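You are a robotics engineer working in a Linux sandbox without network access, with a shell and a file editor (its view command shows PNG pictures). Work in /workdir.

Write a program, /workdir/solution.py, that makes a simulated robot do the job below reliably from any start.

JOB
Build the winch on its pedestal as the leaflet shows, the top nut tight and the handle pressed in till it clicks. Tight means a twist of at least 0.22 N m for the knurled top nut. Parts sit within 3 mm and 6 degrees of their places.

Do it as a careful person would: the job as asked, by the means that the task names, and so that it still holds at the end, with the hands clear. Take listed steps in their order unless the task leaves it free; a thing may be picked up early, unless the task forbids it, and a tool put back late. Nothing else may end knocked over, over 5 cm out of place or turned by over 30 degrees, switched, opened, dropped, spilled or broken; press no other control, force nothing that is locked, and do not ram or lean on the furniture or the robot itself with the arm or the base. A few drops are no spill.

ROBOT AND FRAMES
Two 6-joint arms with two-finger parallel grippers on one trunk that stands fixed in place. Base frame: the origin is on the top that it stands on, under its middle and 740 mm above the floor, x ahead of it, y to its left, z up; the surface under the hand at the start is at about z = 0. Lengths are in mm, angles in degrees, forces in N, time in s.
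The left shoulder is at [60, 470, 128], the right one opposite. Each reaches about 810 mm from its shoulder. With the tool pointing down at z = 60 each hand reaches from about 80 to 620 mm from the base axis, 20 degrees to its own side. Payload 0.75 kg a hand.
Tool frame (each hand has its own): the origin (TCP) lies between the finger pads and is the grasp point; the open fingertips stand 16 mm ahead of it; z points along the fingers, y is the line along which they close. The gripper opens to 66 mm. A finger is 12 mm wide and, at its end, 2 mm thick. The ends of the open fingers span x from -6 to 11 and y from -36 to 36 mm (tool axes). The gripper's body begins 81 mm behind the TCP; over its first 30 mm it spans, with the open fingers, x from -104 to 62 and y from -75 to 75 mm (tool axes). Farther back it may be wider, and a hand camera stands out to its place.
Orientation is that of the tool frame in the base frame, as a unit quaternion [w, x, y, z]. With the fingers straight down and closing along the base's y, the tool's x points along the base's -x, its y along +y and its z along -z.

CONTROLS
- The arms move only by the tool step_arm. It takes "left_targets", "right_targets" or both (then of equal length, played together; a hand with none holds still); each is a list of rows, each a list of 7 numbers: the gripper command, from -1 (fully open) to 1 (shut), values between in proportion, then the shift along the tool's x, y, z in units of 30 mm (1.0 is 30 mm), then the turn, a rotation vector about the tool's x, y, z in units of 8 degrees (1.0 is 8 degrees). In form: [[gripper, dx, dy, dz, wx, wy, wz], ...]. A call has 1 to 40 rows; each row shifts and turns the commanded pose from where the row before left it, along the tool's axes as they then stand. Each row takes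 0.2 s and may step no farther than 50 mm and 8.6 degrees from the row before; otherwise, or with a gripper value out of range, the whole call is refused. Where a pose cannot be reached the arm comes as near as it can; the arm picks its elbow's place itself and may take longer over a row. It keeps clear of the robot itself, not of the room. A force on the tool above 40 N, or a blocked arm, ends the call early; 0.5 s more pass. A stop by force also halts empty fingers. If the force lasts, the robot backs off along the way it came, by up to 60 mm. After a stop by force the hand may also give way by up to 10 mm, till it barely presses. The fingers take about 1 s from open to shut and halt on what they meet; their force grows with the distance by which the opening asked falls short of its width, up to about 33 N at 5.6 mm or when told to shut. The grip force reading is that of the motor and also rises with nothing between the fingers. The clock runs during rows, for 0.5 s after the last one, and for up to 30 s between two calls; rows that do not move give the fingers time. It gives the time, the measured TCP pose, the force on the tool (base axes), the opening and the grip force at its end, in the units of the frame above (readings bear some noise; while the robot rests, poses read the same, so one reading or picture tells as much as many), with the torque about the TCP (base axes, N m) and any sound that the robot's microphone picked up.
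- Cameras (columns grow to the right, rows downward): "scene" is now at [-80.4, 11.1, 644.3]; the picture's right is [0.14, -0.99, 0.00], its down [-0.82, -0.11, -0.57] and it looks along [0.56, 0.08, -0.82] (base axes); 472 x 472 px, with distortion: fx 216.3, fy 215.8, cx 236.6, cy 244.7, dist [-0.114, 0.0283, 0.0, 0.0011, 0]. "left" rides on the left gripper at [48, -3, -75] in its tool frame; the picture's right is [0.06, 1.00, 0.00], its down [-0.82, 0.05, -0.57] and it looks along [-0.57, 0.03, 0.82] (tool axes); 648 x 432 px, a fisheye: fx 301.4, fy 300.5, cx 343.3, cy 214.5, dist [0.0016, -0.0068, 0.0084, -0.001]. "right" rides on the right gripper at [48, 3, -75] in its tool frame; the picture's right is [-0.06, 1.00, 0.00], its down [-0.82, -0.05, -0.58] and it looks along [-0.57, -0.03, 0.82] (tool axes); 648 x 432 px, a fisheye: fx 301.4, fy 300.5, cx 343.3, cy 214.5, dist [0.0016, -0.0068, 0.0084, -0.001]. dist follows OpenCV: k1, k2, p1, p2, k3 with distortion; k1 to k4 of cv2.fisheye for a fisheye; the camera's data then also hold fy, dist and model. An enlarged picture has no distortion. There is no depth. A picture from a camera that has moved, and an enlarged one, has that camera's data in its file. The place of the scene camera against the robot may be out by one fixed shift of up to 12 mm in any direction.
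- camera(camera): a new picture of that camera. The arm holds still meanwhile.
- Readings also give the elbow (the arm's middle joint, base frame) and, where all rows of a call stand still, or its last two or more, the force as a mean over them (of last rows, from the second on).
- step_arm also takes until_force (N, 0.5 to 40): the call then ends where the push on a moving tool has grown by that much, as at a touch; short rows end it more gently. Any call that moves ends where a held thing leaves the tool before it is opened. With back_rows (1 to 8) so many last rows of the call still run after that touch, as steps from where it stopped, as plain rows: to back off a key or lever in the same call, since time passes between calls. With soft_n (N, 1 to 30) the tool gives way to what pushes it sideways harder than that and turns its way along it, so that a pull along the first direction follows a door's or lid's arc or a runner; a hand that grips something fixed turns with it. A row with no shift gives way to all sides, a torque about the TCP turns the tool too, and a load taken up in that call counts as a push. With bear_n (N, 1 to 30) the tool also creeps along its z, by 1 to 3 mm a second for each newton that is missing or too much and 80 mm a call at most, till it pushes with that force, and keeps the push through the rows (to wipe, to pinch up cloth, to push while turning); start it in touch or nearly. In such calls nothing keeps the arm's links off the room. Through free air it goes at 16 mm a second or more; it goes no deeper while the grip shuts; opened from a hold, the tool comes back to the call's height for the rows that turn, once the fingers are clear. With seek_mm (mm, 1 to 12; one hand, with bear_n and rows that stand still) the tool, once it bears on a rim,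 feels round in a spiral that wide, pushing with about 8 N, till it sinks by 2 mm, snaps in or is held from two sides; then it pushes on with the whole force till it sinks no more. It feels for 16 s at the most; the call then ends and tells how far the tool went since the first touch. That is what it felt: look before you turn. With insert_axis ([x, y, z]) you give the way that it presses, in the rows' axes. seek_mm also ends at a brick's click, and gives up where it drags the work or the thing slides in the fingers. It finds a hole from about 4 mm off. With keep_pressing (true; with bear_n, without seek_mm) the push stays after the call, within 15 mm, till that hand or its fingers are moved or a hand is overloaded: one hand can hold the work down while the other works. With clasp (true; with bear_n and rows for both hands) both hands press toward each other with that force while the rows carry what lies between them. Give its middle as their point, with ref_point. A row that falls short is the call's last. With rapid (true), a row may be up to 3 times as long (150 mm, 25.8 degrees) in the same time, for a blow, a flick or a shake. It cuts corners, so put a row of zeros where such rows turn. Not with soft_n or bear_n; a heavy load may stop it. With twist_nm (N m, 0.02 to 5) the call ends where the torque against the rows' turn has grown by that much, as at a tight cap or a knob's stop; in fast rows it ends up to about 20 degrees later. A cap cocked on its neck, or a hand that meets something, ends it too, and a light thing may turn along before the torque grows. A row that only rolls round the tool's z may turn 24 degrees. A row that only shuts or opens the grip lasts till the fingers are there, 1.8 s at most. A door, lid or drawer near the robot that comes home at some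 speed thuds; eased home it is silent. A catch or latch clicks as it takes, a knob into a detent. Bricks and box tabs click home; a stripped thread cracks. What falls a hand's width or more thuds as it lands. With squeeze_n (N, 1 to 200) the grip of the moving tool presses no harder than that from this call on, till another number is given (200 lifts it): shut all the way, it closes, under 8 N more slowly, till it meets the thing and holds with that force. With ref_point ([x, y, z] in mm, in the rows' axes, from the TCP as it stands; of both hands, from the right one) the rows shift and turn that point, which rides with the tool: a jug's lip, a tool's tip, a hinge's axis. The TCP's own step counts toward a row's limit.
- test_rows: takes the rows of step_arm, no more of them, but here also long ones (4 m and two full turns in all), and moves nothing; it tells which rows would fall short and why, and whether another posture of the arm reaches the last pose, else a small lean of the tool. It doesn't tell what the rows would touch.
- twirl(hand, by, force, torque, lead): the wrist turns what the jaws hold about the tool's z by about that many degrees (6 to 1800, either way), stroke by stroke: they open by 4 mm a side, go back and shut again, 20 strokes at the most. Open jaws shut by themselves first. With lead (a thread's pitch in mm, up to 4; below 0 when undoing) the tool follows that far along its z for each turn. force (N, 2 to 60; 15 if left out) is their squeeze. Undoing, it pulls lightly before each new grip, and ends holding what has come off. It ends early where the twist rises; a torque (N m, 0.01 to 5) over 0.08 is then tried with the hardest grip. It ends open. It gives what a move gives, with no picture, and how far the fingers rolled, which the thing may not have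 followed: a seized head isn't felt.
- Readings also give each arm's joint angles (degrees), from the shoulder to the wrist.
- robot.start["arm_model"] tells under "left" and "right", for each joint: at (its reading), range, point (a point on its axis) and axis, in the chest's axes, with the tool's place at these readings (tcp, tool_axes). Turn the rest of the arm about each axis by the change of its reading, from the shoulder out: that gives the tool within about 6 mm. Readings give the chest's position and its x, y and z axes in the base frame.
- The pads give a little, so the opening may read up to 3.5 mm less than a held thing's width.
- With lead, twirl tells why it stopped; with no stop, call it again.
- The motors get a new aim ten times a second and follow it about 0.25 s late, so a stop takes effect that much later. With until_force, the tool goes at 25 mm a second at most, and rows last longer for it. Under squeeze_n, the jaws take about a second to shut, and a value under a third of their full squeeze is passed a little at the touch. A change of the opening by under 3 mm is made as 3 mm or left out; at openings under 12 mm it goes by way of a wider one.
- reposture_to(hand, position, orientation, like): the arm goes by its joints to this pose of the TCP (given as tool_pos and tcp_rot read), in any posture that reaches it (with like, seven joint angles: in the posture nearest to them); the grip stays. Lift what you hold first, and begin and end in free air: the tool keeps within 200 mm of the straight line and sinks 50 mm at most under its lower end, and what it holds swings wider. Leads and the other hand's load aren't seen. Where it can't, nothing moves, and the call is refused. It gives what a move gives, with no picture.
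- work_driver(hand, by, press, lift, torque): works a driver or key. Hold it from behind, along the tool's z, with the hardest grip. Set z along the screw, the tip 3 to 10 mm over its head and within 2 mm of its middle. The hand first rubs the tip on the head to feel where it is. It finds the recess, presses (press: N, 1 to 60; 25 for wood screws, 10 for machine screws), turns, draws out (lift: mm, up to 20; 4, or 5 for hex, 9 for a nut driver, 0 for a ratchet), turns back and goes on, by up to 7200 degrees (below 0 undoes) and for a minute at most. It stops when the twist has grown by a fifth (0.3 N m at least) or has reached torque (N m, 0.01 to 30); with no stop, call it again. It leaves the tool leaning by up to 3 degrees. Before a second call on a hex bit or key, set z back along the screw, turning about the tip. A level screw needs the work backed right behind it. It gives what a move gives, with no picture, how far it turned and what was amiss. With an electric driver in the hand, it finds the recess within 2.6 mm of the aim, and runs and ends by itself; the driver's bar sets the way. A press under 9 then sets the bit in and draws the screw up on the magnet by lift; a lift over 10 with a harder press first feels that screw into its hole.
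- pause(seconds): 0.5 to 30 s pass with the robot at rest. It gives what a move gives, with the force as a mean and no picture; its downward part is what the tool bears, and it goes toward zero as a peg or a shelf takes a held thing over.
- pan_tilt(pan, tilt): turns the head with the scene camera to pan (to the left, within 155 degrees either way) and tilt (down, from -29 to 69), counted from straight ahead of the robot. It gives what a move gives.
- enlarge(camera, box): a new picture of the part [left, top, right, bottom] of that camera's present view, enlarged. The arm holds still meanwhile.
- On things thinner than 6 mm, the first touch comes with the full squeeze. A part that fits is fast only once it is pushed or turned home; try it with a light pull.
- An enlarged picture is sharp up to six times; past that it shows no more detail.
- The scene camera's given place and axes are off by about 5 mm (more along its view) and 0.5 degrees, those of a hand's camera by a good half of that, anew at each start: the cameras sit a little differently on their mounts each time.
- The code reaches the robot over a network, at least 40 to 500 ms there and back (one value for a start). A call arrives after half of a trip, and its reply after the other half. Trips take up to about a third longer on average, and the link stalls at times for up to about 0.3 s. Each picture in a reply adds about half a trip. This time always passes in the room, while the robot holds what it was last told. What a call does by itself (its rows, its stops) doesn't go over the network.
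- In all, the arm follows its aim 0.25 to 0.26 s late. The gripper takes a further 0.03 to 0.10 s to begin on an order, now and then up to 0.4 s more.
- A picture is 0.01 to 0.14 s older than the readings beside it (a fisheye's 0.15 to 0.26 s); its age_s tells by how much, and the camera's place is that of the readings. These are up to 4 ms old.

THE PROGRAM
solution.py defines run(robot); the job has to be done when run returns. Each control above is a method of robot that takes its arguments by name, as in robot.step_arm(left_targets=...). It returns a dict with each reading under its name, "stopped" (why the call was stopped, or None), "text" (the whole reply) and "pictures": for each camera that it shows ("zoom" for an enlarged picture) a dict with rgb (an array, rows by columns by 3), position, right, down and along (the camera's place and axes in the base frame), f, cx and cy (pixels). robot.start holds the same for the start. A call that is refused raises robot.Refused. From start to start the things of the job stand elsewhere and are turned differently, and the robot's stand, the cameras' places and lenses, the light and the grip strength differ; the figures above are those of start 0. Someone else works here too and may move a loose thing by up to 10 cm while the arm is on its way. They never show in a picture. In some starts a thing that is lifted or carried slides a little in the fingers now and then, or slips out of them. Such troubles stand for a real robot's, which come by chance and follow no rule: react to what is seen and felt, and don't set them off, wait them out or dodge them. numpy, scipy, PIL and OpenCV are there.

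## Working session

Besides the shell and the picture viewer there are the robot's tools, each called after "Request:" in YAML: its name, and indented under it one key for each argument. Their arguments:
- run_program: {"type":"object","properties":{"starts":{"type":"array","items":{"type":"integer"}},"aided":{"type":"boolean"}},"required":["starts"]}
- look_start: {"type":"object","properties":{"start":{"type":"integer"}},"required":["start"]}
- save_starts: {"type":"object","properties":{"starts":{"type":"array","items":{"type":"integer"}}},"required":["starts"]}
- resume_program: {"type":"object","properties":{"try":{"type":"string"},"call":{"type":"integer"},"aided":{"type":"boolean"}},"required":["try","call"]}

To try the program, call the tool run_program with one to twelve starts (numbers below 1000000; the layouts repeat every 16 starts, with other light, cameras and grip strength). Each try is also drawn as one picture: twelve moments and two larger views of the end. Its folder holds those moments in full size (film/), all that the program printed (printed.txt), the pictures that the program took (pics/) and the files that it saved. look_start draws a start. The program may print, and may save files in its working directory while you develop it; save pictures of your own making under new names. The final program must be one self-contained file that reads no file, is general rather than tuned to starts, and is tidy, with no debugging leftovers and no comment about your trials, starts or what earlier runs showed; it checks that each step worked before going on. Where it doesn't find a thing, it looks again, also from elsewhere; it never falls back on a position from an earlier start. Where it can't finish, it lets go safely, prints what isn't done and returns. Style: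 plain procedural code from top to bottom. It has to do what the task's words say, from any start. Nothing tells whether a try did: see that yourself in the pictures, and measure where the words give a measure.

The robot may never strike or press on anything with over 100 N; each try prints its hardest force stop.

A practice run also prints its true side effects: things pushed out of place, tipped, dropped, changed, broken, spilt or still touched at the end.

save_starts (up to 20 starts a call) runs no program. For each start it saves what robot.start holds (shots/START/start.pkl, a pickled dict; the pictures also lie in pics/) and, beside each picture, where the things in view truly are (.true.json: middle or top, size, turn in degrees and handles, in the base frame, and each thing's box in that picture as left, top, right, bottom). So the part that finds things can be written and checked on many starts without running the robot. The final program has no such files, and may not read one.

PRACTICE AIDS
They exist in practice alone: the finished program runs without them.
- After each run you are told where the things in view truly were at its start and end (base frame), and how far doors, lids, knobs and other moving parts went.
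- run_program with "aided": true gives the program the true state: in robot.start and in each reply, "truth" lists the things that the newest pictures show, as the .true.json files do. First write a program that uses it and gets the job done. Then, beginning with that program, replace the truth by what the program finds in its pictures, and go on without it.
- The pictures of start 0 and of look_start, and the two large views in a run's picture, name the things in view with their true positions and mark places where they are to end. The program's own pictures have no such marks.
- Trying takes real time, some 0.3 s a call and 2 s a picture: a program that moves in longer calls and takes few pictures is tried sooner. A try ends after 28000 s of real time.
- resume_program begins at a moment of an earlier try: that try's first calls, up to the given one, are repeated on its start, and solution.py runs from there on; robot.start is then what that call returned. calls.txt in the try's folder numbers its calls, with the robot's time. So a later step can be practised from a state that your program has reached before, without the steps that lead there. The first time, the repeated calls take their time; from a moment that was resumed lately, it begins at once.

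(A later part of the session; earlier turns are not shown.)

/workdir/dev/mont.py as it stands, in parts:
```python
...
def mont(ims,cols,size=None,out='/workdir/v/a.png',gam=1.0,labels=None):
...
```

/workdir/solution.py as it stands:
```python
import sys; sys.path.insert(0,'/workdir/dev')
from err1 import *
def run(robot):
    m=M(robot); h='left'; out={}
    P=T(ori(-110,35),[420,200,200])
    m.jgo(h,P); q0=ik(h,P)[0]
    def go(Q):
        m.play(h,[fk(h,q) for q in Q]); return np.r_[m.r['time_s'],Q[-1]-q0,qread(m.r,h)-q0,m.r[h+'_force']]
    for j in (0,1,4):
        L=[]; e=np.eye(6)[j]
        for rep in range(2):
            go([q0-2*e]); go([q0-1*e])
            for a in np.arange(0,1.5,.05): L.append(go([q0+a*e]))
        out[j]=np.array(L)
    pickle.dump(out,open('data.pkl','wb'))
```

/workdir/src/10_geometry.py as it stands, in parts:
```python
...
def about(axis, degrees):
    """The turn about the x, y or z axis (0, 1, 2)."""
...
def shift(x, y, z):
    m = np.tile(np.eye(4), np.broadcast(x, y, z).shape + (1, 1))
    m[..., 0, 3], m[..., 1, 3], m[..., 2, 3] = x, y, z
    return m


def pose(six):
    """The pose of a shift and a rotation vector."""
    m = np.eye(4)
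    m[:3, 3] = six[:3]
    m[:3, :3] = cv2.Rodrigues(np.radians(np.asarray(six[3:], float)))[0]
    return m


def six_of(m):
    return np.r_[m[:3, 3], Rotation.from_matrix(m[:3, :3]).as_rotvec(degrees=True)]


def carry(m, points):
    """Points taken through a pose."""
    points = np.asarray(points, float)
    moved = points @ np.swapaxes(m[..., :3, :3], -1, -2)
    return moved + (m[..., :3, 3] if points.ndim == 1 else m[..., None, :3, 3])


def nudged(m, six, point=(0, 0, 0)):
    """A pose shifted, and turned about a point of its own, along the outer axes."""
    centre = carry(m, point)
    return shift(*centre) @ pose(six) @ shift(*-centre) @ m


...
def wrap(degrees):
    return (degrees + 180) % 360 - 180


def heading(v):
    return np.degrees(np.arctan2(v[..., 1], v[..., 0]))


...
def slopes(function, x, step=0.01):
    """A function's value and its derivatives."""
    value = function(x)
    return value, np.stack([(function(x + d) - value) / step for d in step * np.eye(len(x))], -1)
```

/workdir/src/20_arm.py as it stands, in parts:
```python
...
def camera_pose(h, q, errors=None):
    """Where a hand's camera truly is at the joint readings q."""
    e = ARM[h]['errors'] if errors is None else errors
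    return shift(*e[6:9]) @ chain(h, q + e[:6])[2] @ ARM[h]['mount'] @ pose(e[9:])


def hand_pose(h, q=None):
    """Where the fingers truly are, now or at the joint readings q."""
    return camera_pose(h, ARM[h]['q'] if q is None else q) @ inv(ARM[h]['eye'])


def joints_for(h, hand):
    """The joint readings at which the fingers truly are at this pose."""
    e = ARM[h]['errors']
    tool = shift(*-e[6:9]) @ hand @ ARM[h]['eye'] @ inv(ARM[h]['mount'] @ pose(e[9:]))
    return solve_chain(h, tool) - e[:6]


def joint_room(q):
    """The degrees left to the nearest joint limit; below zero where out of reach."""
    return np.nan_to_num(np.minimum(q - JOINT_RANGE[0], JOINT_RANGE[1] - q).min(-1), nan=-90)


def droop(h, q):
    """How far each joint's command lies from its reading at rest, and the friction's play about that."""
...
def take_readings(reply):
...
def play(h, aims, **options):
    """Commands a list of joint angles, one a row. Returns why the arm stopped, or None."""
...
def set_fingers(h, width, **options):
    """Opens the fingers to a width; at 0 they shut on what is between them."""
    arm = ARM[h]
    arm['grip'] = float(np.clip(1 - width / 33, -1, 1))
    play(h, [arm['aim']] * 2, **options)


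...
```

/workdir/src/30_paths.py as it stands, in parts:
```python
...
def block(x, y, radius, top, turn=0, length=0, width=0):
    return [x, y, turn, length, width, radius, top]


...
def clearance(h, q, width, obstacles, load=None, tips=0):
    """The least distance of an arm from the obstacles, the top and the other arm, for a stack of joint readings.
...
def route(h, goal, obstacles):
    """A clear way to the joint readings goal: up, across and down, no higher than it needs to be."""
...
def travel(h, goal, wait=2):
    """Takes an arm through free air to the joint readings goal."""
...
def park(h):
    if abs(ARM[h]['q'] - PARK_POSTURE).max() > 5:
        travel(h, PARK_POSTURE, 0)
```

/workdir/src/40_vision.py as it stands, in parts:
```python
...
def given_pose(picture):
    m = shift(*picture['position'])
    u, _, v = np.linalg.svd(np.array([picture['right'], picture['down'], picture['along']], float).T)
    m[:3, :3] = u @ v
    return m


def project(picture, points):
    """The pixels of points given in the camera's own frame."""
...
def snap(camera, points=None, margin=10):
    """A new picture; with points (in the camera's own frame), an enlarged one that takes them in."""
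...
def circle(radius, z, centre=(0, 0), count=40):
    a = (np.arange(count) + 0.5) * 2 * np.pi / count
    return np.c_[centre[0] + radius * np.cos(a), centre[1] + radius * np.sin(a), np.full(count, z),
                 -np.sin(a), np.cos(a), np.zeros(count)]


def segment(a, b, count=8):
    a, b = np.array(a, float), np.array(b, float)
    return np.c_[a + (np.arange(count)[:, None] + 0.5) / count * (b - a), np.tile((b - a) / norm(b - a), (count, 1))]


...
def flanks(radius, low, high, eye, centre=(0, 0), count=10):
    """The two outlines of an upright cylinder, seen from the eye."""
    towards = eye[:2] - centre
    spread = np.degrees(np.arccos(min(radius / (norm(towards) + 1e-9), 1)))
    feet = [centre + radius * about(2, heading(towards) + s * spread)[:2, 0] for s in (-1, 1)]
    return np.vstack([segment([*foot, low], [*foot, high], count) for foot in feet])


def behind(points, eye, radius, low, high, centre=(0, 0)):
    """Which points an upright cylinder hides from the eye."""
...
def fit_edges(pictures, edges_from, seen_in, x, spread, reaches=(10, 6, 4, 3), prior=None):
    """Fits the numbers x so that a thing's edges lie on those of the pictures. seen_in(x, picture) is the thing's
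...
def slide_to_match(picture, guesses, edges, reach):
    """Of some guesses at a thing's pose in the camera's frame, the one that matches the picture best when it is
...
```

```bash
cd /workdir/src
cat > 00_head.py <<'E'
"""Builds the self-tailing winch on its pedestal, part by part as the leaflet shows."""
import itertools

import cv2
import numpy as np
from numpy.linalg import inv, norm
from scipy.optimize import least_squares
from scipy.spatial.distance import cdist
from scipy.spatial.transform import Rotation
from debug import *  #D

# ---------------------------------------------------------------- the robot
HANDS = ('left', 'right')
OTHER = {'left': 'right', 'right': 'left'}
SHOULDER = {'left': np.array([60., 470, 128]), 'right': np.array([60., -470, 128])}
TURN_SIGN = {'left': -1, 'right': 1}
UPPER_ARM, FOREARM, HAND_LENGTH = (60, 0, 300), 300, 200
JOINT_RANGE = np.array([[-60, -100, 16, -150, 14, -174], [150, 68, 176, 150, 125, 174]])
PARK_POSTURE = np.array([5., -35, 108, 0, 100, 0])
MIDDLE_POSTURE = np.array([45., -10, 75, 0, 100, 0])
JOINT_SETS = np.array(list(itertools.product((0, 1), repeat=6)))[1:]
JITTER = np.array([0.08, 0.1, 0.12, 0.12, 0.15, 0.15])
# How far the six joint readings, the shoulder's place and the camera's seat may be out.
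ERROR_SPREAD = np.array([3.] * 6 + [12, 12, 5] + [5] * 3 + [1.2] * 3)
FAINTEST_EDGE = 0.004

# ---------------------------------------------------------------- the pedestal, from the foot of its post
POST_TOP = 183.1
BOSSES = ((0, 35), (0, -35))

ARM, JOB = {}, {}


class Trouble(Exception):
    """A step did not work."""


E
cat > 50_calibrate.py <<'E'
# ---------------------------------------------------------------- learning where the hands truly are

def finger_mask(picture):
    """The pixels that the camera's own fingers may cover."""
    mask = np.zeros(picture['rgb'].shape[:2], np.uint8)
    if picture['camera'] in ARM:
        arm = ARM[picture['camera']]
        for side in (-1, 1):
            corners = [(x, side * (picture['width'] / 2 + y), z) for x, y, z in
                       ((-4, 0, 16), (8, 0, 16), (8, 2, 16), (-26, 2, -45), (29, 2, -45), (29, 24, -45), (-26, 24, -45))]
            points = np.array([np.linspace(a, b, 8) for a, b in itertools.combinations(corners, 2)]).reshape(-1, 3)
            spots = np.clip(project(picture, carry(inv(arm['eye']), points)), -5000, 5000)
            cv2.fillConvexPoly(mask, cv2.convexHull(spots.astype(np.int32)), 1)
        size = 3 + 2 * int(picture['f'] * arm['eye_doubt'] / 100)
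        mask = cv2.dilate(mask, np.ones((size, size), np.uint8))
    return mask


def pedestal_edges(eye, picture=None):
    plate = np.array([(79.6, 84.6, 19.2), (-79.6, 84.6, 19.2), (-79.6, -84.6, 19.2), (79.6, -84.6, 19.2)])
    edges = [segment(a, b, 20) for a, b in zip(plate, np.roll(plate, -1, 0)) if (eye - (a + b) / 2)[:2] @ (a + b)[:2] < 0]
    edges += [circle(3.45, 20.5, (x, y), 14) for x in (-67, 67) for y in (-72, 72)]
    edges += [circle(3.45, 25, 52 * about(2, a)[:2, 0], 14) for a in (0, -40, 140, 180)]
    edges += [circle(61.9, 24.4, count=50), flanks(15, 85, 165, eye, count=14), flanks(18, 28, 47, eye, count=3)]
    edges += [circle(radius, 37.6, boss, 13) for boss in BOSSES for radius in (9, 5.14)]
    if eye[2] > POST_TOP + 30:
        edges += [circle(13.73, POST_TOP, count=20), circle(9.65, POST_TOP, count=20), circle(8.39, 181.5, count=20)]
    edges = np.vstack(edges)
    return edges[~behind(edges, eye, 14.4, 20, 175) & ~behind(edges, eye, 17.5, 20, 49)]


def pedestal_seen(h, q, errors):
    """The pedestal's pose in a camera's frame, as a shift and turn from the expected one."""
    return six_of(inv(camera_pose(h, q, errors)) @ JOB['pedestal'])


def viewing_poses(h, target, width, distances, elevations, rolls=24, azimuths=18):
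    """Reachable and clear joint readings from which a hand's camera looks at a point."""
    d, e, a, r = (v.ravel() for v in np.meshgrid(distances, elevations, np.arange(azimuths) * 360 / azimuths,
                                                 np.arange(rolls) * 360 / rolls))
    cameras = shift(*target) @ about(2, a) @ about(1, -90 - e) @ about(2, r) @ shift(0, 0, -d) @ about(0, -8)
    q = joints_for(h, cameras @ inv(ARM[h]['eye']))
    q = q[joint_room(q) > 6]
    q = q[np.linspace(0, len(q) - 1, min(len(q), 400)).astype(int)]
    return q[clearance(h, q, width, all_obstacles(), ARM[h]['load']) > 30]


def sight_pedestal(h):
    """Finds the pedestal in a new picture and improves the arm's model by it."""
    arm = ARM[h]
    seen = inv(camera_pose(h, arm['q'])) @ JOB['pedestal']
    edges = pedestal_edges(inv(seen)[:3, 3])
    effect = slopes(lambda e: gap(seen, inv(camera_pose(h, arm['q'], e)) @ JOB['pedestal'], (0, 0, 50)), arm['errors'])[1]
    doubt = np.sqrt(np.diag(effect @ inv(arm['knowledge']) @ effect.T))
    angle = (2.2 * norm(doubt[:2]) + 3) / norm(seen[:3, 3])
    picture = snap(h, carry(seen, edges[:, :3]), 8 + 300 * angle)
    seen = inv(picture['pose']) @ JOB['pedestal']
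    middle = carry(seen, edges[:, :3].mean(0))
    rolls = np.linspace(-1, 1, 1 + 2 * int(doubt[5] + 0.5)) * 2 * doubt[5] * (doubt[5] >= 0.5)
    guesses = [pose(np.r_[0, 0, 0, middle / norm(middle) * roll]) @ seen for roll in rolls]
    index, slide, _ = slide_to_match(picture, guesses, edges, min(angle * picture['f'], 150))
    axis = np.cross(middle, middle + np.r_[slide * middle[2] / picture['f'], 0]) / (middle @ middle)
    seen = pose(np.r_[0, 0, 0, np.degrees(axis)]) @ guesses[index]
    x, share, count, told = fit_edges([picture], pedestal_edges, lambda x, _: nudged(seen, x, (0, 0, 50)), np.zeros(6),
                                      [15] * 3 + [3] * 3, (12, 8, 5, 4, 3))
    note('sight', h, doubt, slide, x, share, count)  #D
    note_fit(picture, nudged(seen, x, (0, 0, 50)), pedestal_edges)  #D
    if share < 0.5 or count < 150:
        return False
    spread = 9 * inv(told + 1e-3 * np.eye(6)) + np.diag([0.15, 0.15, 0.3, 0.1, 0.1, 0.1]) ** 2
    arm['sightings'].append((picture['q'], nudged(seen, x, (0, 0, 50)), np.linalg.cholesky(inv(spread)).T))
    fit_arm(h)
    return True


def fit_arm(h):
    """The errors of an arm's readings that best explain all its sightings of the pedestal."""
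    arm = ARM[h]
    q, seen, weight = (np.array(v) for v in zip(*arm['sightings']))

    def misses(errors):
        expected = inv(camera_pose(h, q, errors)) @ JOB['pedestal']
        turned = Rotation.from_matrix((expected @ inv(seen))[:, :3, :3]).as_rotvec(degrees=True)
        off = np.c_[carry(expected, (0, 0, 50)) - carry(seen, (0, 0, 50)), turned]
        return np.r_[np.einsum('nij,nj->ni', weight, off).ravel(), errors / ERROR_SPREAD]
    result = least_squares(misses, arm['errors'], loss='soft_l1', f_scale=2.0)
    arm['errors'], arm['knowledge'] = result.x, result.jac.T @ result.jac + 0.2 * np.diag(ERROR_SPREAD ** -2.0)
    note('arm', h, result.x, np.sqrt(np.mean(result.fun ** 2)))  #D


def calibrate(h):
    """The joint readings are degrees off. Pictures of the pedestal from the most telling postures show by how much."""
    arm = ARM[h]
    centre = carry(JOB['pedestal'], (0, 0, 60))
    options = viewing_poses(h, centre, 66, (240, 310, 400), (35, 50, 65, 80), 12, 12)
    effects = []
    for q in options:
        seen = inv(camera_pose(h, q)) @ JOB['pedestal']
        effect = slopes(lambda e: gap(seen, inv(camera_pose(h, q, e)) @ JOB['pedestal'], (0, 0, 50)), arm['errors'])[1]
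        effects.append(effect / np.array([0.3, 0.3, 0.7, 0.25, 0.25, 0.15])[:, None])
    effects = np.array(effects)
    worth = np.zeros(len(options))
    for attempt in range(20):
        if len(arm['sightings']) >= 11:
            return
        gain = np.linalg.slogdet(np.eye(6) + effects @ inv(arm['knowledge']) @ effects.transpose(0, 2, 1))[1]
        best = (gain * (1 - abs(options - arm['q']).max(1) / 700) + worth).argmax()
        worth[best] = -1e3
        travel(h, options[best], 3)
        sight_pedestal(h)
    if len(arm['sightings']) < 7:
        raise Trouble('the %s camera does not see the pedestal well' % h)


def wake_up(robot):
    JOB.clear()
    JOB.update(robot=robot, lens=robot.start['pictures'], head_error=np.eye(4), obstacles=[])
    for h in HANDS:
        ARM[h] = dict(errors=np.zeros(15), knowledge=np.diag(ERROR_SPREAD ** -2.0), sightings=[], grip=-1.0,
                      load=None, adrift=True, eye_doubt=7)
    take_readings(robot.start)
    for h, arm in ARM.items():
        arm['mount'] = arm['eye'] = inv(arm['tool']) @ given_pose(JOB['lens'][h])
        arm['sag'] = droop(h, arm['q'])[0]
        arm['aim'] = arm['q'] + arm['sag']


E
cat > /workdir/dev/debug.py <<'E'
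import numpy as np, pickle, time, os, sys, cv2
np.set_printoptions(precision=2,suppress=True,linewidth=220)
DBG={'pics':[],'log':None,'t':0,'n':0,'truth':None,'calls':0,'keep':True,'fits':0}
def _sol():
    f=sys._getframe(2)
    return f.f_globals
def note(*a):
    if DBG['log'] is None: DBG['log']=open('log.txt','a'); DBG['t0']=time.time()
    print('[%4d %4.0f p%d]'%(DBG['t'],time.time()-DBG['t0'],DBG['n']),*[np.round(x,2) if isinstance(x,(float,np.floating)) else x for x in a],file=DBG['log'],flush=True)
def note_call(h,reply):
    DBG['t']=reply['time_s']; DBG['calls']+=1
    if reply['stopped']: note('STOPPED',h,reply['stopped'],'|',reply['text'][:300])
    for l in reply['text'].split('\n'):
        if 'sound' in l.lower() or 'heard' in l.lower(): note('SOUND',l)
def note_settle(h,k,miss):
    DBG['settle']=(k,miss)
    if DBG.get('verbose'): note('  settle',k,miss)
def note_picture(p,reply):
    p['n']=DBG['n']; DBG['n']+=1
    if reply.get('truth'): DBG['truth']=reply['truth']; p['truth']=reply['truth']
    if DBG['keep']:
        os.makedirs('pk',exist_ok=True); pickle.dump(p,open('pk/%03d.pkl'%p['n'],'wb'))
def note_fit(p,seen,edges_from,tag=''):
    g=sys._getframe(1).f_globals
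    if not DBG.get('draw',True): return
    E=edges_from(np.linalg.inv(seen)[:3,3],p); u=g['project'](p,g['carry'](seen,E[:,:3])); ok=g['uncovered'](p,u)
    im=p.setdefault('drawn',(255*(p['rgb']/255.)**.7).astype(np.uint8)[:,:,::-1].copy())
    for x,k in zip(u,ok):
        if np.abs(x).max()<5000: cv2.circle(im,(int(x[0]*16),int(x[1]*16)),14,(255,0,255) if k else (0,0,255),-1,cv2.LINE_AA,4)
    cv2.putText(im,'%d %s'%(p['n'],tag),(3,16),0,0.6,(0,255,255),1,cv2.LINE_AA)
    os.makedirs('fit',exist_ok=True); cv2.imwrite('fit/%03d.jpg'%p['n'],im,[cv2.IMWRITE_JPEG_QUALITY,90])
E
cat > /workdir/build.py <<'E'
"""python build.py [main.py] [--final]: joins src/NN_*.py (and a test main) into solution.py"""
import sys,glob
final='--final' in sys.argv; mains=[a for a in sys.argv[1:] if not a.startswith('--')]
txt=''.join(open(f).read() for f in sorted(glob.glob('/workdir/src/[0-9]*.py')))
if final: txt=''.join(l for l in txt.splitlines(True) if not l.rstrip().endswith('#D')).rstrip()+'\n'
else:
    txt=txt.replace('from debug import *','import sys; sys.path.insert(0,"/workdir/dev")\nimport debug, importlib; importlib.reload(debug)\nfrom debug import *')
    open('/workdir/dev/lib.py','w').write(txt)
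    txt+=''.join(open(m).read()+'\n' for m in mains)
open('/workdir/solution.py','w').write(txt); compile(txt,'solution.py','exec'); print(len(txt.splitlines()),'lines')
E
mkdir -p /workdir/t; cat > /workdir/t/aid.py <<'E'
def truth_pedestal(robot):
    tr={t['name']:t for t in robot.start['truth']}
    ped=np.round((np.array(tr['drum washer']['centre'])+[-115,304,0]-[330,0,0])/50)*50+[330,0,0]
    JOB['pedestal']=shift(ped[0],ped[1],0); x,y=ped[:2]
    JOB['obstacles']=[block(x,y,16,184),block(x+335,y+6,5,270,0,95,215),block(-40,0,60,700),block(300,0,5,135,0,600,800)]
    return ped
E
cat > /workdir/t/m1.py <<'E'
def all_obstacles(): return JOB['obstacles']
def run(robot):
    wake_up(robot); ped=truth_pedestal(robot)
    JOB['obstacles'][-1][-1]=120
    for h in HANDS: park(h)
    for h in HANDS:
        calibrate(h); park(h)
    JOB['obstacles'][-1][-1]=100
    for h in HANDS:
        o=OTHER[h]; s=-TURN_SIGN[h]
        P=shift(150,s*120,200)@about(2,180)@about(1,180)@about(2,180)
        P=shift(170,s*150,200)@about(1,180)
        travel(h,joints_for(h,P))
        for w in (66,45,25,10,0):
            set_fingers(h,w); play(h,[ARM[h]['aim']]*3)
            snap(h)
            snap(h,carry(inv(ARM[h]['eye']),[(0,w/2+10,20),(0,-w/2-10,20),(10,0,-10)]),15)
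        set_fingers(h,30)
        tip=carry(hand_pose(h),(0,0,0))
        V=viewing_poses(o,tip,66,(170,),(10,),12,24)
        az=heading(camera_pose(o,V)[:,:3,3]-tip); note(az)
        for want in (-s*90,-s*30,-s*150):
            k=(abs(wrap(az-want))+abs(V-ARM[o]['q']).max(1)/20).argmin()
            travel(o,V[k],3); p=snap(o,carry(inv(camera_pose(o,ARM[o]['q'])),tip+np.array([[-40,-40,-25],[40,40,45],[-40,40,0],[40,-40,0]])),5)
            note('side',p['n'],az[k]); pickle.dump((h,dict(ARM[h],reply=None),hand_pose(h)),open('pk/side%d.pkl'%p['n'],'wb'))
        park(o); set_fingers(h,66); park(h)
    pickle.dump({h:dict(ARM[h],reply=None) for h in HANDS},open('arms.pkl','wb'))
E
cd /workdir; python build.py t/aid.py t/m1.py; cd dev; python - <<'E'
from lib import *
import pickle,time
class R: start=pickle.load(open('/workdir/shots/3/start.pkl','rb'))
wake_up(R)
for h in HANDS: print(ARM[h]['q'],R.start[h+'_joint angles'],hand_pose(h,PARK_POSTURE)[:3,3],hand_pose(h,MIDDLE_POSTURE)[:3,3],droop(h,ARM[h]['q']), joints_for(h,hand_pose(h)))
import lib
x,y=380,0
JOB['pedestal']=shift(x,y,0)
lib.all_obstacles=lambda:[block(x,y,16,184),block(x+335,y+6,5,270,0,95,215),block(-40,0,60,700),block(300,0,5,120,0,600,800)]
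t=time.time(); print(route('left',PARK_POSTURE,lib.all_obstacles()).shape,time.time()-t)
ARM['right']['q']=PARK_POSTURE
t=time.time(); V=viewing_poses('left',(x,y,60),66,(240,310,400),(35,50,65,80),12,12); print(V.shape,time.time()-t)
c=inv(camera_pose('left',V[0]))@[x,y,60,1]; print(c,camera_pose('left',V[0])[:3,3])
E
```

```text
788 lines
[  0.35  -2.54  80.83  -0.11 102.86   0.33] [0.3, -2.4, 0.0, 80.8, -0.1, 102.8, 0.3] [247.62 453.58 297.36] [293.8  236.2  367.46] (array([ 0.  , -0.8 , -0.79,  0.  ,  0.  ,  0.  ]), array([0.2 , 0.5 , 0.45, 0.13, 0.12, 0.25])) [  0.35  -2.54  80.83  -0.11 102.86   0.33]
[ 36.1  -12.5   90.4   -0.02 103.25  35.98] [36.1, -12.4, 0.0, 90.4, 0.0, 103.2, 36.0] [ 247.62 -453.58  297.36] [ 293.8  -236.2   367.46] (array([ 0.  , -0.62, -0.79,  0.  ,  0.  ,  0.  ]), array([0.2 , 0.41, 0.45, 0.13, 0.12, 0.25])) [ 36.1  -12.5   90.4   -0.02 103.25  35.98]
(14, 6) 0.006659269332885742
(223, 6) 0.058289289474487305
[  0.   -43.14 306.98   1.  ] [506.97 219.92 237.81]
```

Request:
run_program:
  starts: [2,3,4]
  aided: true

```text
start 2: the program ran to its end; ended at 249 s after 113 calls; force stops 0; side effects: none; picture: runs/012_start2/film.png
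truly, at the start (base frame, mm): gear pin middle [319.0, -367.0, 15.0], turned 167.0 degrees; gear middle [540.0, -288.0, 6.0], turned -173.0 degrees; gear pin middle [545.0, 47.0, 15.0], turned -89.0 degrees; gear middle [507.0, -121.0, 6.0], turned -17.0 degrees; pawl middle [272.0, -248.0, 7.0], turned 91.0 degrees; pawl middle [344.0, -246.0, 7.0], turned 6.0 degrees; pawl middle [334.0, -152.0, 7.0], turned -161.0 degrees; pawl middle [250.0, -204.0, 7.0], turned -159.0 degrees; drum washer middle [445.0, -354.0, 15.0], turned -90.0 degrees; roller cage middle [441.0, 31.0, 12.0], turned -104.0 degrees; roller cage middle [139.0, -280.0, 12.0], turned -128.0 degrees; spacer middle [267.0, -442.0, 5.0], turned -159.0 degrees; drum middle [299.0, 147.0, 50.0], turned 152.0 degrees; deep jaw middle [610.0, 273.0, 17.0], turned 4.0 degrees; stripper ring middle [88.0, 103.0, 5.0], turned 174.0 degrees; flat jaw middle [146.0, 311.0, 8.0], turned 63.0 degrees
truly, at the end (base frame, mm): gear pin middle [319.0, -367.0, 15.0], turned 167.0 degrees; gear middle [540.0, -288.0, 6.0], turned -173.0 degrees; gear middle [507.0, -121.0, 6.0], turned -17.0 degrees; pawl middle [272.0, -248.0, 7.0], turned 91.0 degrees; pawl middle [344.0, -246.0, 7.0], turned 6.0 degrees; pawl middle [334.0, -152.0, 7.0], turned -161.0 degrees; pawl middle [250.0, -204.0, 7.0], turned -159.0 degrees; drum washer middle [445.0, -354.0, 15.0], turned -90.0 degrees; roller cage middle [441.0, 31.0, 12.0], turned -104.0 degrees; roller cage middle [139.0, -280.0, 12.0], turned -128.0 degrees; spacer middle [267.0, -442.0, 5.0], turned -159.0 degrees; drum middle [299.0, 147.0, 50.0], turned 152.0 degrees; deep jaw middle [610.0, 273.0, 17.0], turned 4.0 degrees; stripper ring middle [88.0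, 103.0, 5.0], turned 174.0 degrees; flat jaw middle [146.0, 311.0, 8.0], turned 63.0 degrees; feeder arm middle [134.0, -49.0, 5.0], turned 173.0 degrees

start 3: the program crashed; ended at 194 s after 107 calls; force stops 0; side effects: none; picture: runs/012_start3/film.png
truly, at the start (base frame, mm): gear pin middle [280.0, -337.0, 15.0], turned -103.0 degrees; gear middle [194.0, -27.0, 6.0], turned 163.0 degrees; gear pin middle [297.0, -362.0, 15.0], turned 86.0 degrees; gear middle [112.0, -277.0, 6.0], turned -21.0 degrees; pawl middle [313.0, -212.0, 7.0], turned -157.0 degrees; pawl middle [273.0, 43.0, 7.0], turned -75.0 degrees; pawl middle [184.0, -225.0, 7.0], turned 0.0 degrees; drum washer middle [495.0, -304.0, 15.0], turned -90.0 degrees; roller cage middle [505.0, -23.0, 12.0], turned 98.0 degrees; roller cage middle [275.0, -147.0, 12.0], turned 178.0 degrees; spacer middle [541.0, -396.0, 5.0], turned -115.0 degrees; drum middle [399.0, 168.0, 50.0], turned -88.0 degrees; deep jaw middle [408.0, 297.0, 17.0], turned -95.0 degrees; stripper ring middle [137.0, 46.0, 5.0], turned 179.0 degrees; flat jaw middle [161.0, 338.0, 8.0], turned -104.0 degrees; feeder arm middle [381.0, -393.0, 5.0], turned -88.0 degrees
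truly, at the end (base frame, mm): gear pin middle [280.0, -337.0, 15.0], turned -103.0 degrees; gear middle [194.0, -27.0, 6.0], turned 163.0 degrees; gear pin middle [297.0, -362.0, 15.0], turned 86.0 degrees; gear middle [112.0, -277.0, 6.0], turned -21.0 degrees; pawl middle [434.0, -149.0, 7.0], turned -94.0 degrees; pawl middle [313.0, -212.0, 7.0], turned -157.0 degrees; pawl middle [273.0, 43.0, 7.0], turned -75.0 degrees; pawl middle [184.0, -225.0, 7.0], turned 0.0 degrees; drum washer middle [495.0, -304.0, 15.0], turned -90.0 degrees; roller cage middle [505.0, -23.0, 12.0], turned 98.0 degrees; roller cage middle [275.0, -147.0, 12.0], turned 178.0 degrees; spacer middle [541.0, -396.0, 5.0], turned -115.0 degrees; drum middle [399.0, 168.0, 50.0], turned -88.0 degrees; stripper ring middle [137.0, 46.0, 5.0], turned 179.0 degrees; flat jaw middle [161.0, 338.0, 8.0], turned -104.0 degrees; feeder arm middle [381.0, -393.0, 5.0], turned -88.0 degrees
Traceback (most recent call last):
  File "solution.py", line 784, in run
    travel(o,V[k],3); p=snap(o,carry(inv(camera_pose(o,ARM[o]['q'])),tip+np.array([[-40,-40,-25],[40,40,45],[-40,40,0],[40,-40,0]])),5)
    ~~~~~~^^^^^^^^^^
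  File "solution.py", line 416, in travel
    stopped = follow(h, route(h, goal, all_obstacles()), 0.7 if arm['load'] is not None else 1.0, wait)
                        ~~~~~^^^^^^^^^^^^^^^^^^^^^^^^^^
  File "solution.py", line 407, in route
    raise Trouble('no clear way for the %s arm' % h)
<run_path>.Trouble: no clear way for the left arm

start 4: the program crashed; ended at 204 s after 107 calls; force stops 0; side effects: none; picture: runs/012_start4/film.png
truly, at the start (base frame, mm): gear pin middle [565.0, 206.0, 15.0], turned -99.0 degrees; gear middle [344.0, -91.0, 6.0], turned 3.0 degrees; gear pin middle [528.0, 10.0, 15.0], turned 95.0 degrees; gear middle [595.0, -87.0, 6.0], turned 132.0 degrees; pawl middle [386.0, -23.0, 7.0], turned -94.0 degrees; pawl middle [415.0, -28.0, 7.0], turned -38.0 degrees; pawl middle [324.0, 60.0, 7.0], turned -25.0 degrees; pawl middle [262.0, 182.0, 7.0], turned -45.0 degrees; drum washer middle [495.0, -104.0, 15.0], turned -90.0 degrees; roller cage middle [224.0, -116.0, 12.0], turned 78.0 degrees; roller cage middle [210.0, 189.0, 12.0], turned -78.0 degrees; spacer middle [512.0, 123.0, 5.0], turned -87.0 degrees; drum middle [405.0, 370.0, 50.0], turned -177.0 degrees; deep jaw middle [408.0, 603.0, 17.0], turned -154.0 degrees; stripper ring middle [497.0, 239.0, 5.0], turned -128.0 degrees; flat jaw middle [208.0, 532.0, 8.0], turned -7.0 degrees
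truly, at the end (base frame, mm): gear middle [344.0, -91.0, 6.0], turned 3.0 degrees; gear middle [595.0, -87.0, 6.0], turned 132.0 degrees; pawl middle [262.0, 182.0, 7.0], turned -45.0 degrees; drum washer middle [495.0, -104.0, 15.0], turned -90.0 degrees; roller cage middle [224.0, -116.0, 12.0], turned 78.0 degrees; roller cage middle [210.0, 189.0, 12.0], turned -78.0 degrees; spacer middle [512.0, 123.0, 5.0], turned -87.0 degrees; drum middle [405.0, 370.0, 50.0], turned -177.0 degrees; deep jaw middle [408.0, 603.0, 17.0], turned -154.0 degrees; flat jaw middle [208.0, 532.0, 8.0], turned -7.0 degrees; feeder arm middle [328.0, -170.0, 5.0], turned -34.0 degrees; spindle middle [495.0, 55.0, 65.0], turned -90.0 degrees; knurled top nut middle [248.0, 266.0, 6.0], turned -79.0 degrees; lock-in handle middle [259.0, 440.0, 16.0], turned -103.0 degrees
Traceback (most recent call last):
  File "solution.py", line 784, in run
    travel(o,V[k],3); p=snap(o,carry(inv(camera_pose(o,ARM[o]['q'])),tip+np.array([[-40,-40,-25],[40,40,45],[-40,40,0],[40,-40,0]])),5)
    ~~~~~~^^^^^^^^^^
  File "solution.py", line 416, in travel
    stopped = follow(h, route(h, goal, all_obstacles()), 0.7 if arm['load'] is not None else 1.0, wait)
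                        ~~~~~^^^^^^^^^^^^^^^^^^^^^^^^^^
  File "solution.py", line 407, in route
    raise Trouble('no clear way for the %s arm' % h)
<run_path>.Trouble: no clear way for the left arm
```

```bash
cd /workdir; cat runs/012_start2/log.txt | cut -c1-200; grep arm runs/012_start3/log.txt | sed -n '11p;22p'; grep arm runs/012_start4/log.txt | sed -n '11p;22p'; grep -h sight runs/012_start[34]/log.txt | awk '{print $(NF-1)}' | tr '\n' ' '
```

```text
[   9    0 p1] sight left [38.29 45.25 20.83  4.69  3.75  4.72] [-3.4  6.8] [ 2.54 -0.44 -5.27  0.26  0.09  0.09] 0.8 309
[   9    0 p1] arm left [ 1.21  0.02 -0.17 -2.31 -0.89 -1.05 -1.48 -1.39 -0.43 -0.14 -0.35  0.4   0.1   0.19  0.35] 0.23
[  15    2 p2] sight left [17.57 13.9   7.76  1.51  1.89  1.61] [ 5.6 11.2] [-0.55 -0.76 -0.62 -0.21 -0.56  0.37] 0.9 338
[  15    2 p2] arm left [ 1.02 -0.31 -0.18 -2.34 -1.29 -0.98 -2.58  0.04 -2.38 -0.95  0.65  2.47  0.76 -0.2   0.11] 0.28
[  19    4 p3] sight left [6.82 3.63 2.5  0.51 0.43 0.59] [ 5.5 -3.3] [ 0.3  -0.17  1.8   0.18 -0.23  0.23] 0.81 256
[  19    4 p3] arm left [ 1.29  0.35 -0.83 -2.69 -0.93 -0.59 -1.51  0.68 -1.27 -3.23  1.94  1.21  0.64 -0.    0.3 ] 0.54
[  28    7 p4] sight left [2.05 4.91 1.24 0.56 0.39 0.29] [-2. -8.] [ 0.08  0.03 -0.37  0.42  0.6  -0.02] 0.74 316
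[  28    7 p4] arm left [ 1.04  0.08 -0.55 -2.84 -1.13 -0.73 -4.42 -0.95 -1.77 -3.15  0.83  1.35  0.36 -0.02  0.31] 0.62
[  34    9 p5] sight left [0.67 0.91 0.64 0.28 0.31 0.17] [ 3. -1.] [-0.12  0.52 -1.78  0.45  0.35 -0.  ] 0.86 308
[  34    9 p5] arm left [ 1.27 -0.07 -0.54 -2.87 -1.18 -0.7  -3.05  0.26 -2.88 -2.39 -0.38  2.16  0.21 -0.18  0.14] 0.81
[  39   11 p6] sight left [0.5  0.5  0.63 0.13 0.14 0.13] [0. 0.] [ 0.05 -0.17  0.99 -0.23 -0.27  0.03] 0.68 280
[  39   11 p6] arm left [ 1.31 -0.01 -0.54 -2.86 -1.18 -0.64 -2.54  0.38 -2.35 -2.63 -0.11  1.72  0.24 -0.17  0.16] 0.81
[  44   13 p7] sight left [0.24 0.33 0.53 0.11 0.14 0.11] [-1.  1.] [-0.21 -0.37  1.05 -0.08  0.09  0.03] 0.63 326
[  44   13 p7] arm left [ 1.23  0.03 -0.53 -2.85 -1.18 -0.68 -3.25  0.06 -1.72 -2.68  0.13  1.66  0.28 -0.14  0.19] 0.85
[  48   14 p8] sight left [0.24 0.25 0.46 0.13 0.09 0.09] [ 0. -1.] [ 0.05  0.26  0.32 -0.11  0.28 -0.02] 0.79 332
[  48   14 p8] arm left [ 1.2   0.03 -0.52 -2.86 -1.18 -0.71 -3.56 -0.15 -1.74 -2.57  0.22  1.51  0.29 -0.15  0.18] 0.83
[  55   17 p9] sight left [0.28 0.2  0.41 0.09 0.14 0.1 ] [ 1. -1.] [-0.1   0.07 -0.93 -0.6  -0.13  0.05] 0.81 303
[  55   17 p9] arm left [ 1.22  0.06 -0.53 -2.87 -1.19 -0.7  -3.46  0.02 -1.22 -2.61  0.26  1.95  0.3  -0.16  0.18] 0.89
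[  60   19 p10] sight left [0.28 0.25 0.36 0.07 0.12 0.08] [-2. -1.] [ 0.41  1.04 -0.21  1.15  0.29  0.16] 0.8 292
[  60   19 p10] arm left [ 1.22  0.12 -0.56 -2.86 -1.17 -0.73 -3.26 -0.12 -1.08 -2.23 -0.33  2.05  0.21 -0.19  0.14] 1.05
[  67   21 p11] sight left [0.23 0.24 0.39 0.12 0.08 0.09] [-1.  0.] [ 0.31  0.2  -0.09  0.09 -0.47  0.09] 0.89 263
[  67   21 p11] arm left [ 1.24  0.11 -0.56 -2.86 -1.18 -0.69 -3.14  0.05 -1.16 -2.37 -0.38  2.23  0.21 -0.18  0.15] 1.04
[  80   25 p12] sight right [40.67 42.93 22.19  4.58  4.19  4.44] [ 0.  -7.4] [ 1.89  0.33  0.45  0.64 -0.44 -1.39] 0.77 329
[  80   25 p12] arm right [-1.88  0.35  0.64  2.17 -0.44  1.14 -0.54 -1.59 -0.23 -0.12 -0.35 -0.06 -0.3   0.15  0.34] 0.25
[  87   27 p13] sight right [18.76 15.01 10.18  1.62  2.2   1.52] [20.8 15.6] [ 1.03 -1.5   5.55 -0.36 -0.38  0.24] 0.85 337
[  87   27 p13] arm right [-1.03  0.16 -0.09  2.38 -0.88  2.16 -0.94 -6.14 -2.72 -2.68 -0.27  0.84  0.58  0.26  0.76] 0.34
[  92   29 p14] sight right [3.83 6.01 3.23 0.6  0.81 0.58] [  7.8 -24.7] [-0.07  0.09 -1.04 -0.01 -0.24 -0.19] 0.72 304
[  92   29 p14] arm right [-0.65 -0.05 -0.08  1.99 -0.02  2.52 -0.48 -4.49  1.52 -3.4  -1.07  4.77 -0.01 -0.3   0.44] 0.98
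[  96   30 p15] sight right [1.24 2.61 1.27 0.42 0.35 0.23] [ 0. -3.] [ 0.05 -0.59  3.05 -0.52  0.54  0.08] 0.95 321
[  96   30 p15] arm right [-0.66 -0.04  0.03  1.88  0.1   2.74 -0.31 -1.95  0.76 -0.81 -0.45  2.17 -0.09 -0.58  0.14] 1.03
[ 105   33 p16] sight right [1.05 0.87 0.82 0.23 0.32 0.19] [2. 2.] [ 0.12  0.08  0.93  0.21 -0.25  0.09] 0.72 325
[ 105   33 p16] arm right [-0.82  0.04 -0.09  1.89  0.25  2.64 -1.43 -0.88  0.45 -0.8  -1.03  1.46 -0.21 -0.67  0.06] 1.0
[ 110   35 p17] sight right [0.38 0.46 0.47 0.15 0.23 0.14] [-4. -1.] [ 0.28 -0.52  1.38 -0.47 -0.37 -0.22] 0.77 339
[ 110   35 p17] arm right [-0.41  0.05 -0.19  1.82  0.24  2.79  0.77 -3.16  0.45 -2.01 -1.2   1.83 -0.24 -0.44  0.31] 1.11
[ 114   37 p18] sight right [0.46 0.32 0.41 0.13 0.15 0.1 ] [-1. -1.] [ 0.32  0.32  0.01  0.46 -0.33 -0.19] 0.85 279
[ 114   37 p18] arm right [-0.41  0.03 -0.18  1.82  0.24  2.8   0.76 -3.13  0.42 -2.01 -1.16  2.07 -0.23 -0.43  0.31] 1.12
[ 120   39 p19] sight right [0.27 0.36 0.4  0.11 0.15 0.12] [-2.  3.] [ 0.44 -0.33  1.87  0.   -0.2  -0.03] 0.72 321
[ 120   39 p19] arm right [-0.5   0.03 -0.1   1.85  0.19  2.75  0.39 -2.65  0.9  -1.94 -1.06  2.   -0.19 -0.44  0.3 ] 1.18
[ 125   41 p20] sight right [0.3  0.28 0.42 0.15 0.08 0.1 ] [-2.  1.] [ 0.39 -0.1   0.93 -0.09 -0.15 -0.05] 0.77 321
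[ 125   41 p20] arm right [-0.52  0.02 -0.08  1.84  0.16  2.71  0.19 -2.66  1.   -2.09 -0.81  1.96 -0.14 -0.42  0.31] 1.18
[ 139   45 p21] sight right [0.29 0.32 0.34 0.1  0.12 0.08] [-1. -1.] [ 0.4   0.04  0.52  0.02 -0.13  0.09] 0.74 306
[ 139   45 p21] arm right [-0.55  0.05 -0.06  1.84  0.14  2.68 -0.   -2.56  1.27 -2.1  -0.88  1.89 -0.15 -0.43  0.3 ] 1.15
[ 142   46 p22] sight right [0.19 0.22 0.34 0.09 0.11 0.09] [ 0. -1.] [-0.3  -0.12  0.51  0.05  0.2   0.  ] 0.75 332
[ 142   47 p22] arm right [-0.54  0.03 -0.06  1.86  0.14  2.69  0.1  -2.68  1.17 -2.04 -1.01  1.84 -0.18 -0.43  0.3 ] 1.14
[ 174   59 p32] [-105. -105. -105.  -90.  -60.  -60.]
[ 178   61 p33] side 32 -90.0
[ 185   63 p34] side 33 -60.0
[ 193   66 p35] side 34 -105.0
[ 225   78 p45] [45. 45. 60.]
[ 232   81 p46] side 45 60.0
[ 235   82 p47] side 46 45.0
[ 237   84 p48] side 47 60.0
[  58   20 p12] arm left [ 0.9   0.24  0.04 -3.85  1.12  0.77  3.18 -3.49  0.29  0.77  2.06  2.56  0.13  0.38  0.07] 1.12
[ 117   42 p23] arm right [-0.66  0.05 -0.42  2.34 -2.07 -1.47 -6.91 -2.7   1.61  2.22 -1.96  0.63  0.07  0.04 -0.38] 0.94
[  61   20 p11] arm left [-1.18  0.76 -0.25  2.55 -1.   -0.12 -4.71 -0.09  5.32 -0.17 -1.13  1.3   0.08  0.12  0.12] 1.78
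[ 128   44 p23] arm right [ 0.45  0.43 -0.43 -2.07  1.92  1.61  2.93  1.45  0.7  -1.18  2.    0.21  0.19 -0.13  0.28] 0.89
0.19 0.87 0.89 0.74 0.78 0.75 0.78 0.81 0.77 0.81 0.84 0.76 0.75 0.88 0.79 0.77 0.64 0.75 0.7 0.72 0.72 0.75 0.69 0.84 0.76 0.81 0.86 0.67 0.68 0.69 0.86 0.77 0.79 0.59 0.34 0.82 0.88 0.75 0.81 0.69 0.77 0.73 0.9 0.77 0.76 0.85 
```

```bash
cd /workdir/dev; cat > ld.py <<'E'
import pickle,glob
from mont import mont
def rdir(run,start=None): return sorted(glob.glob(f'/workdir/runs/{int(run):03d}_start{"*" if start is None else start}'))[0]
def pk(run,start,n): return pickle.load(open(rdir(run,start)+'/pk/%03d.pkl'%n,'rb'))
E
python - <<'E'
from ld import *
idx=[22,23,25,27,29,31,32,33,34]
mont([pk(12,2,i)['rgb'] for i in idx],3,500,labels=idx,gam=0.5)
E
```

```text
(no output)
```

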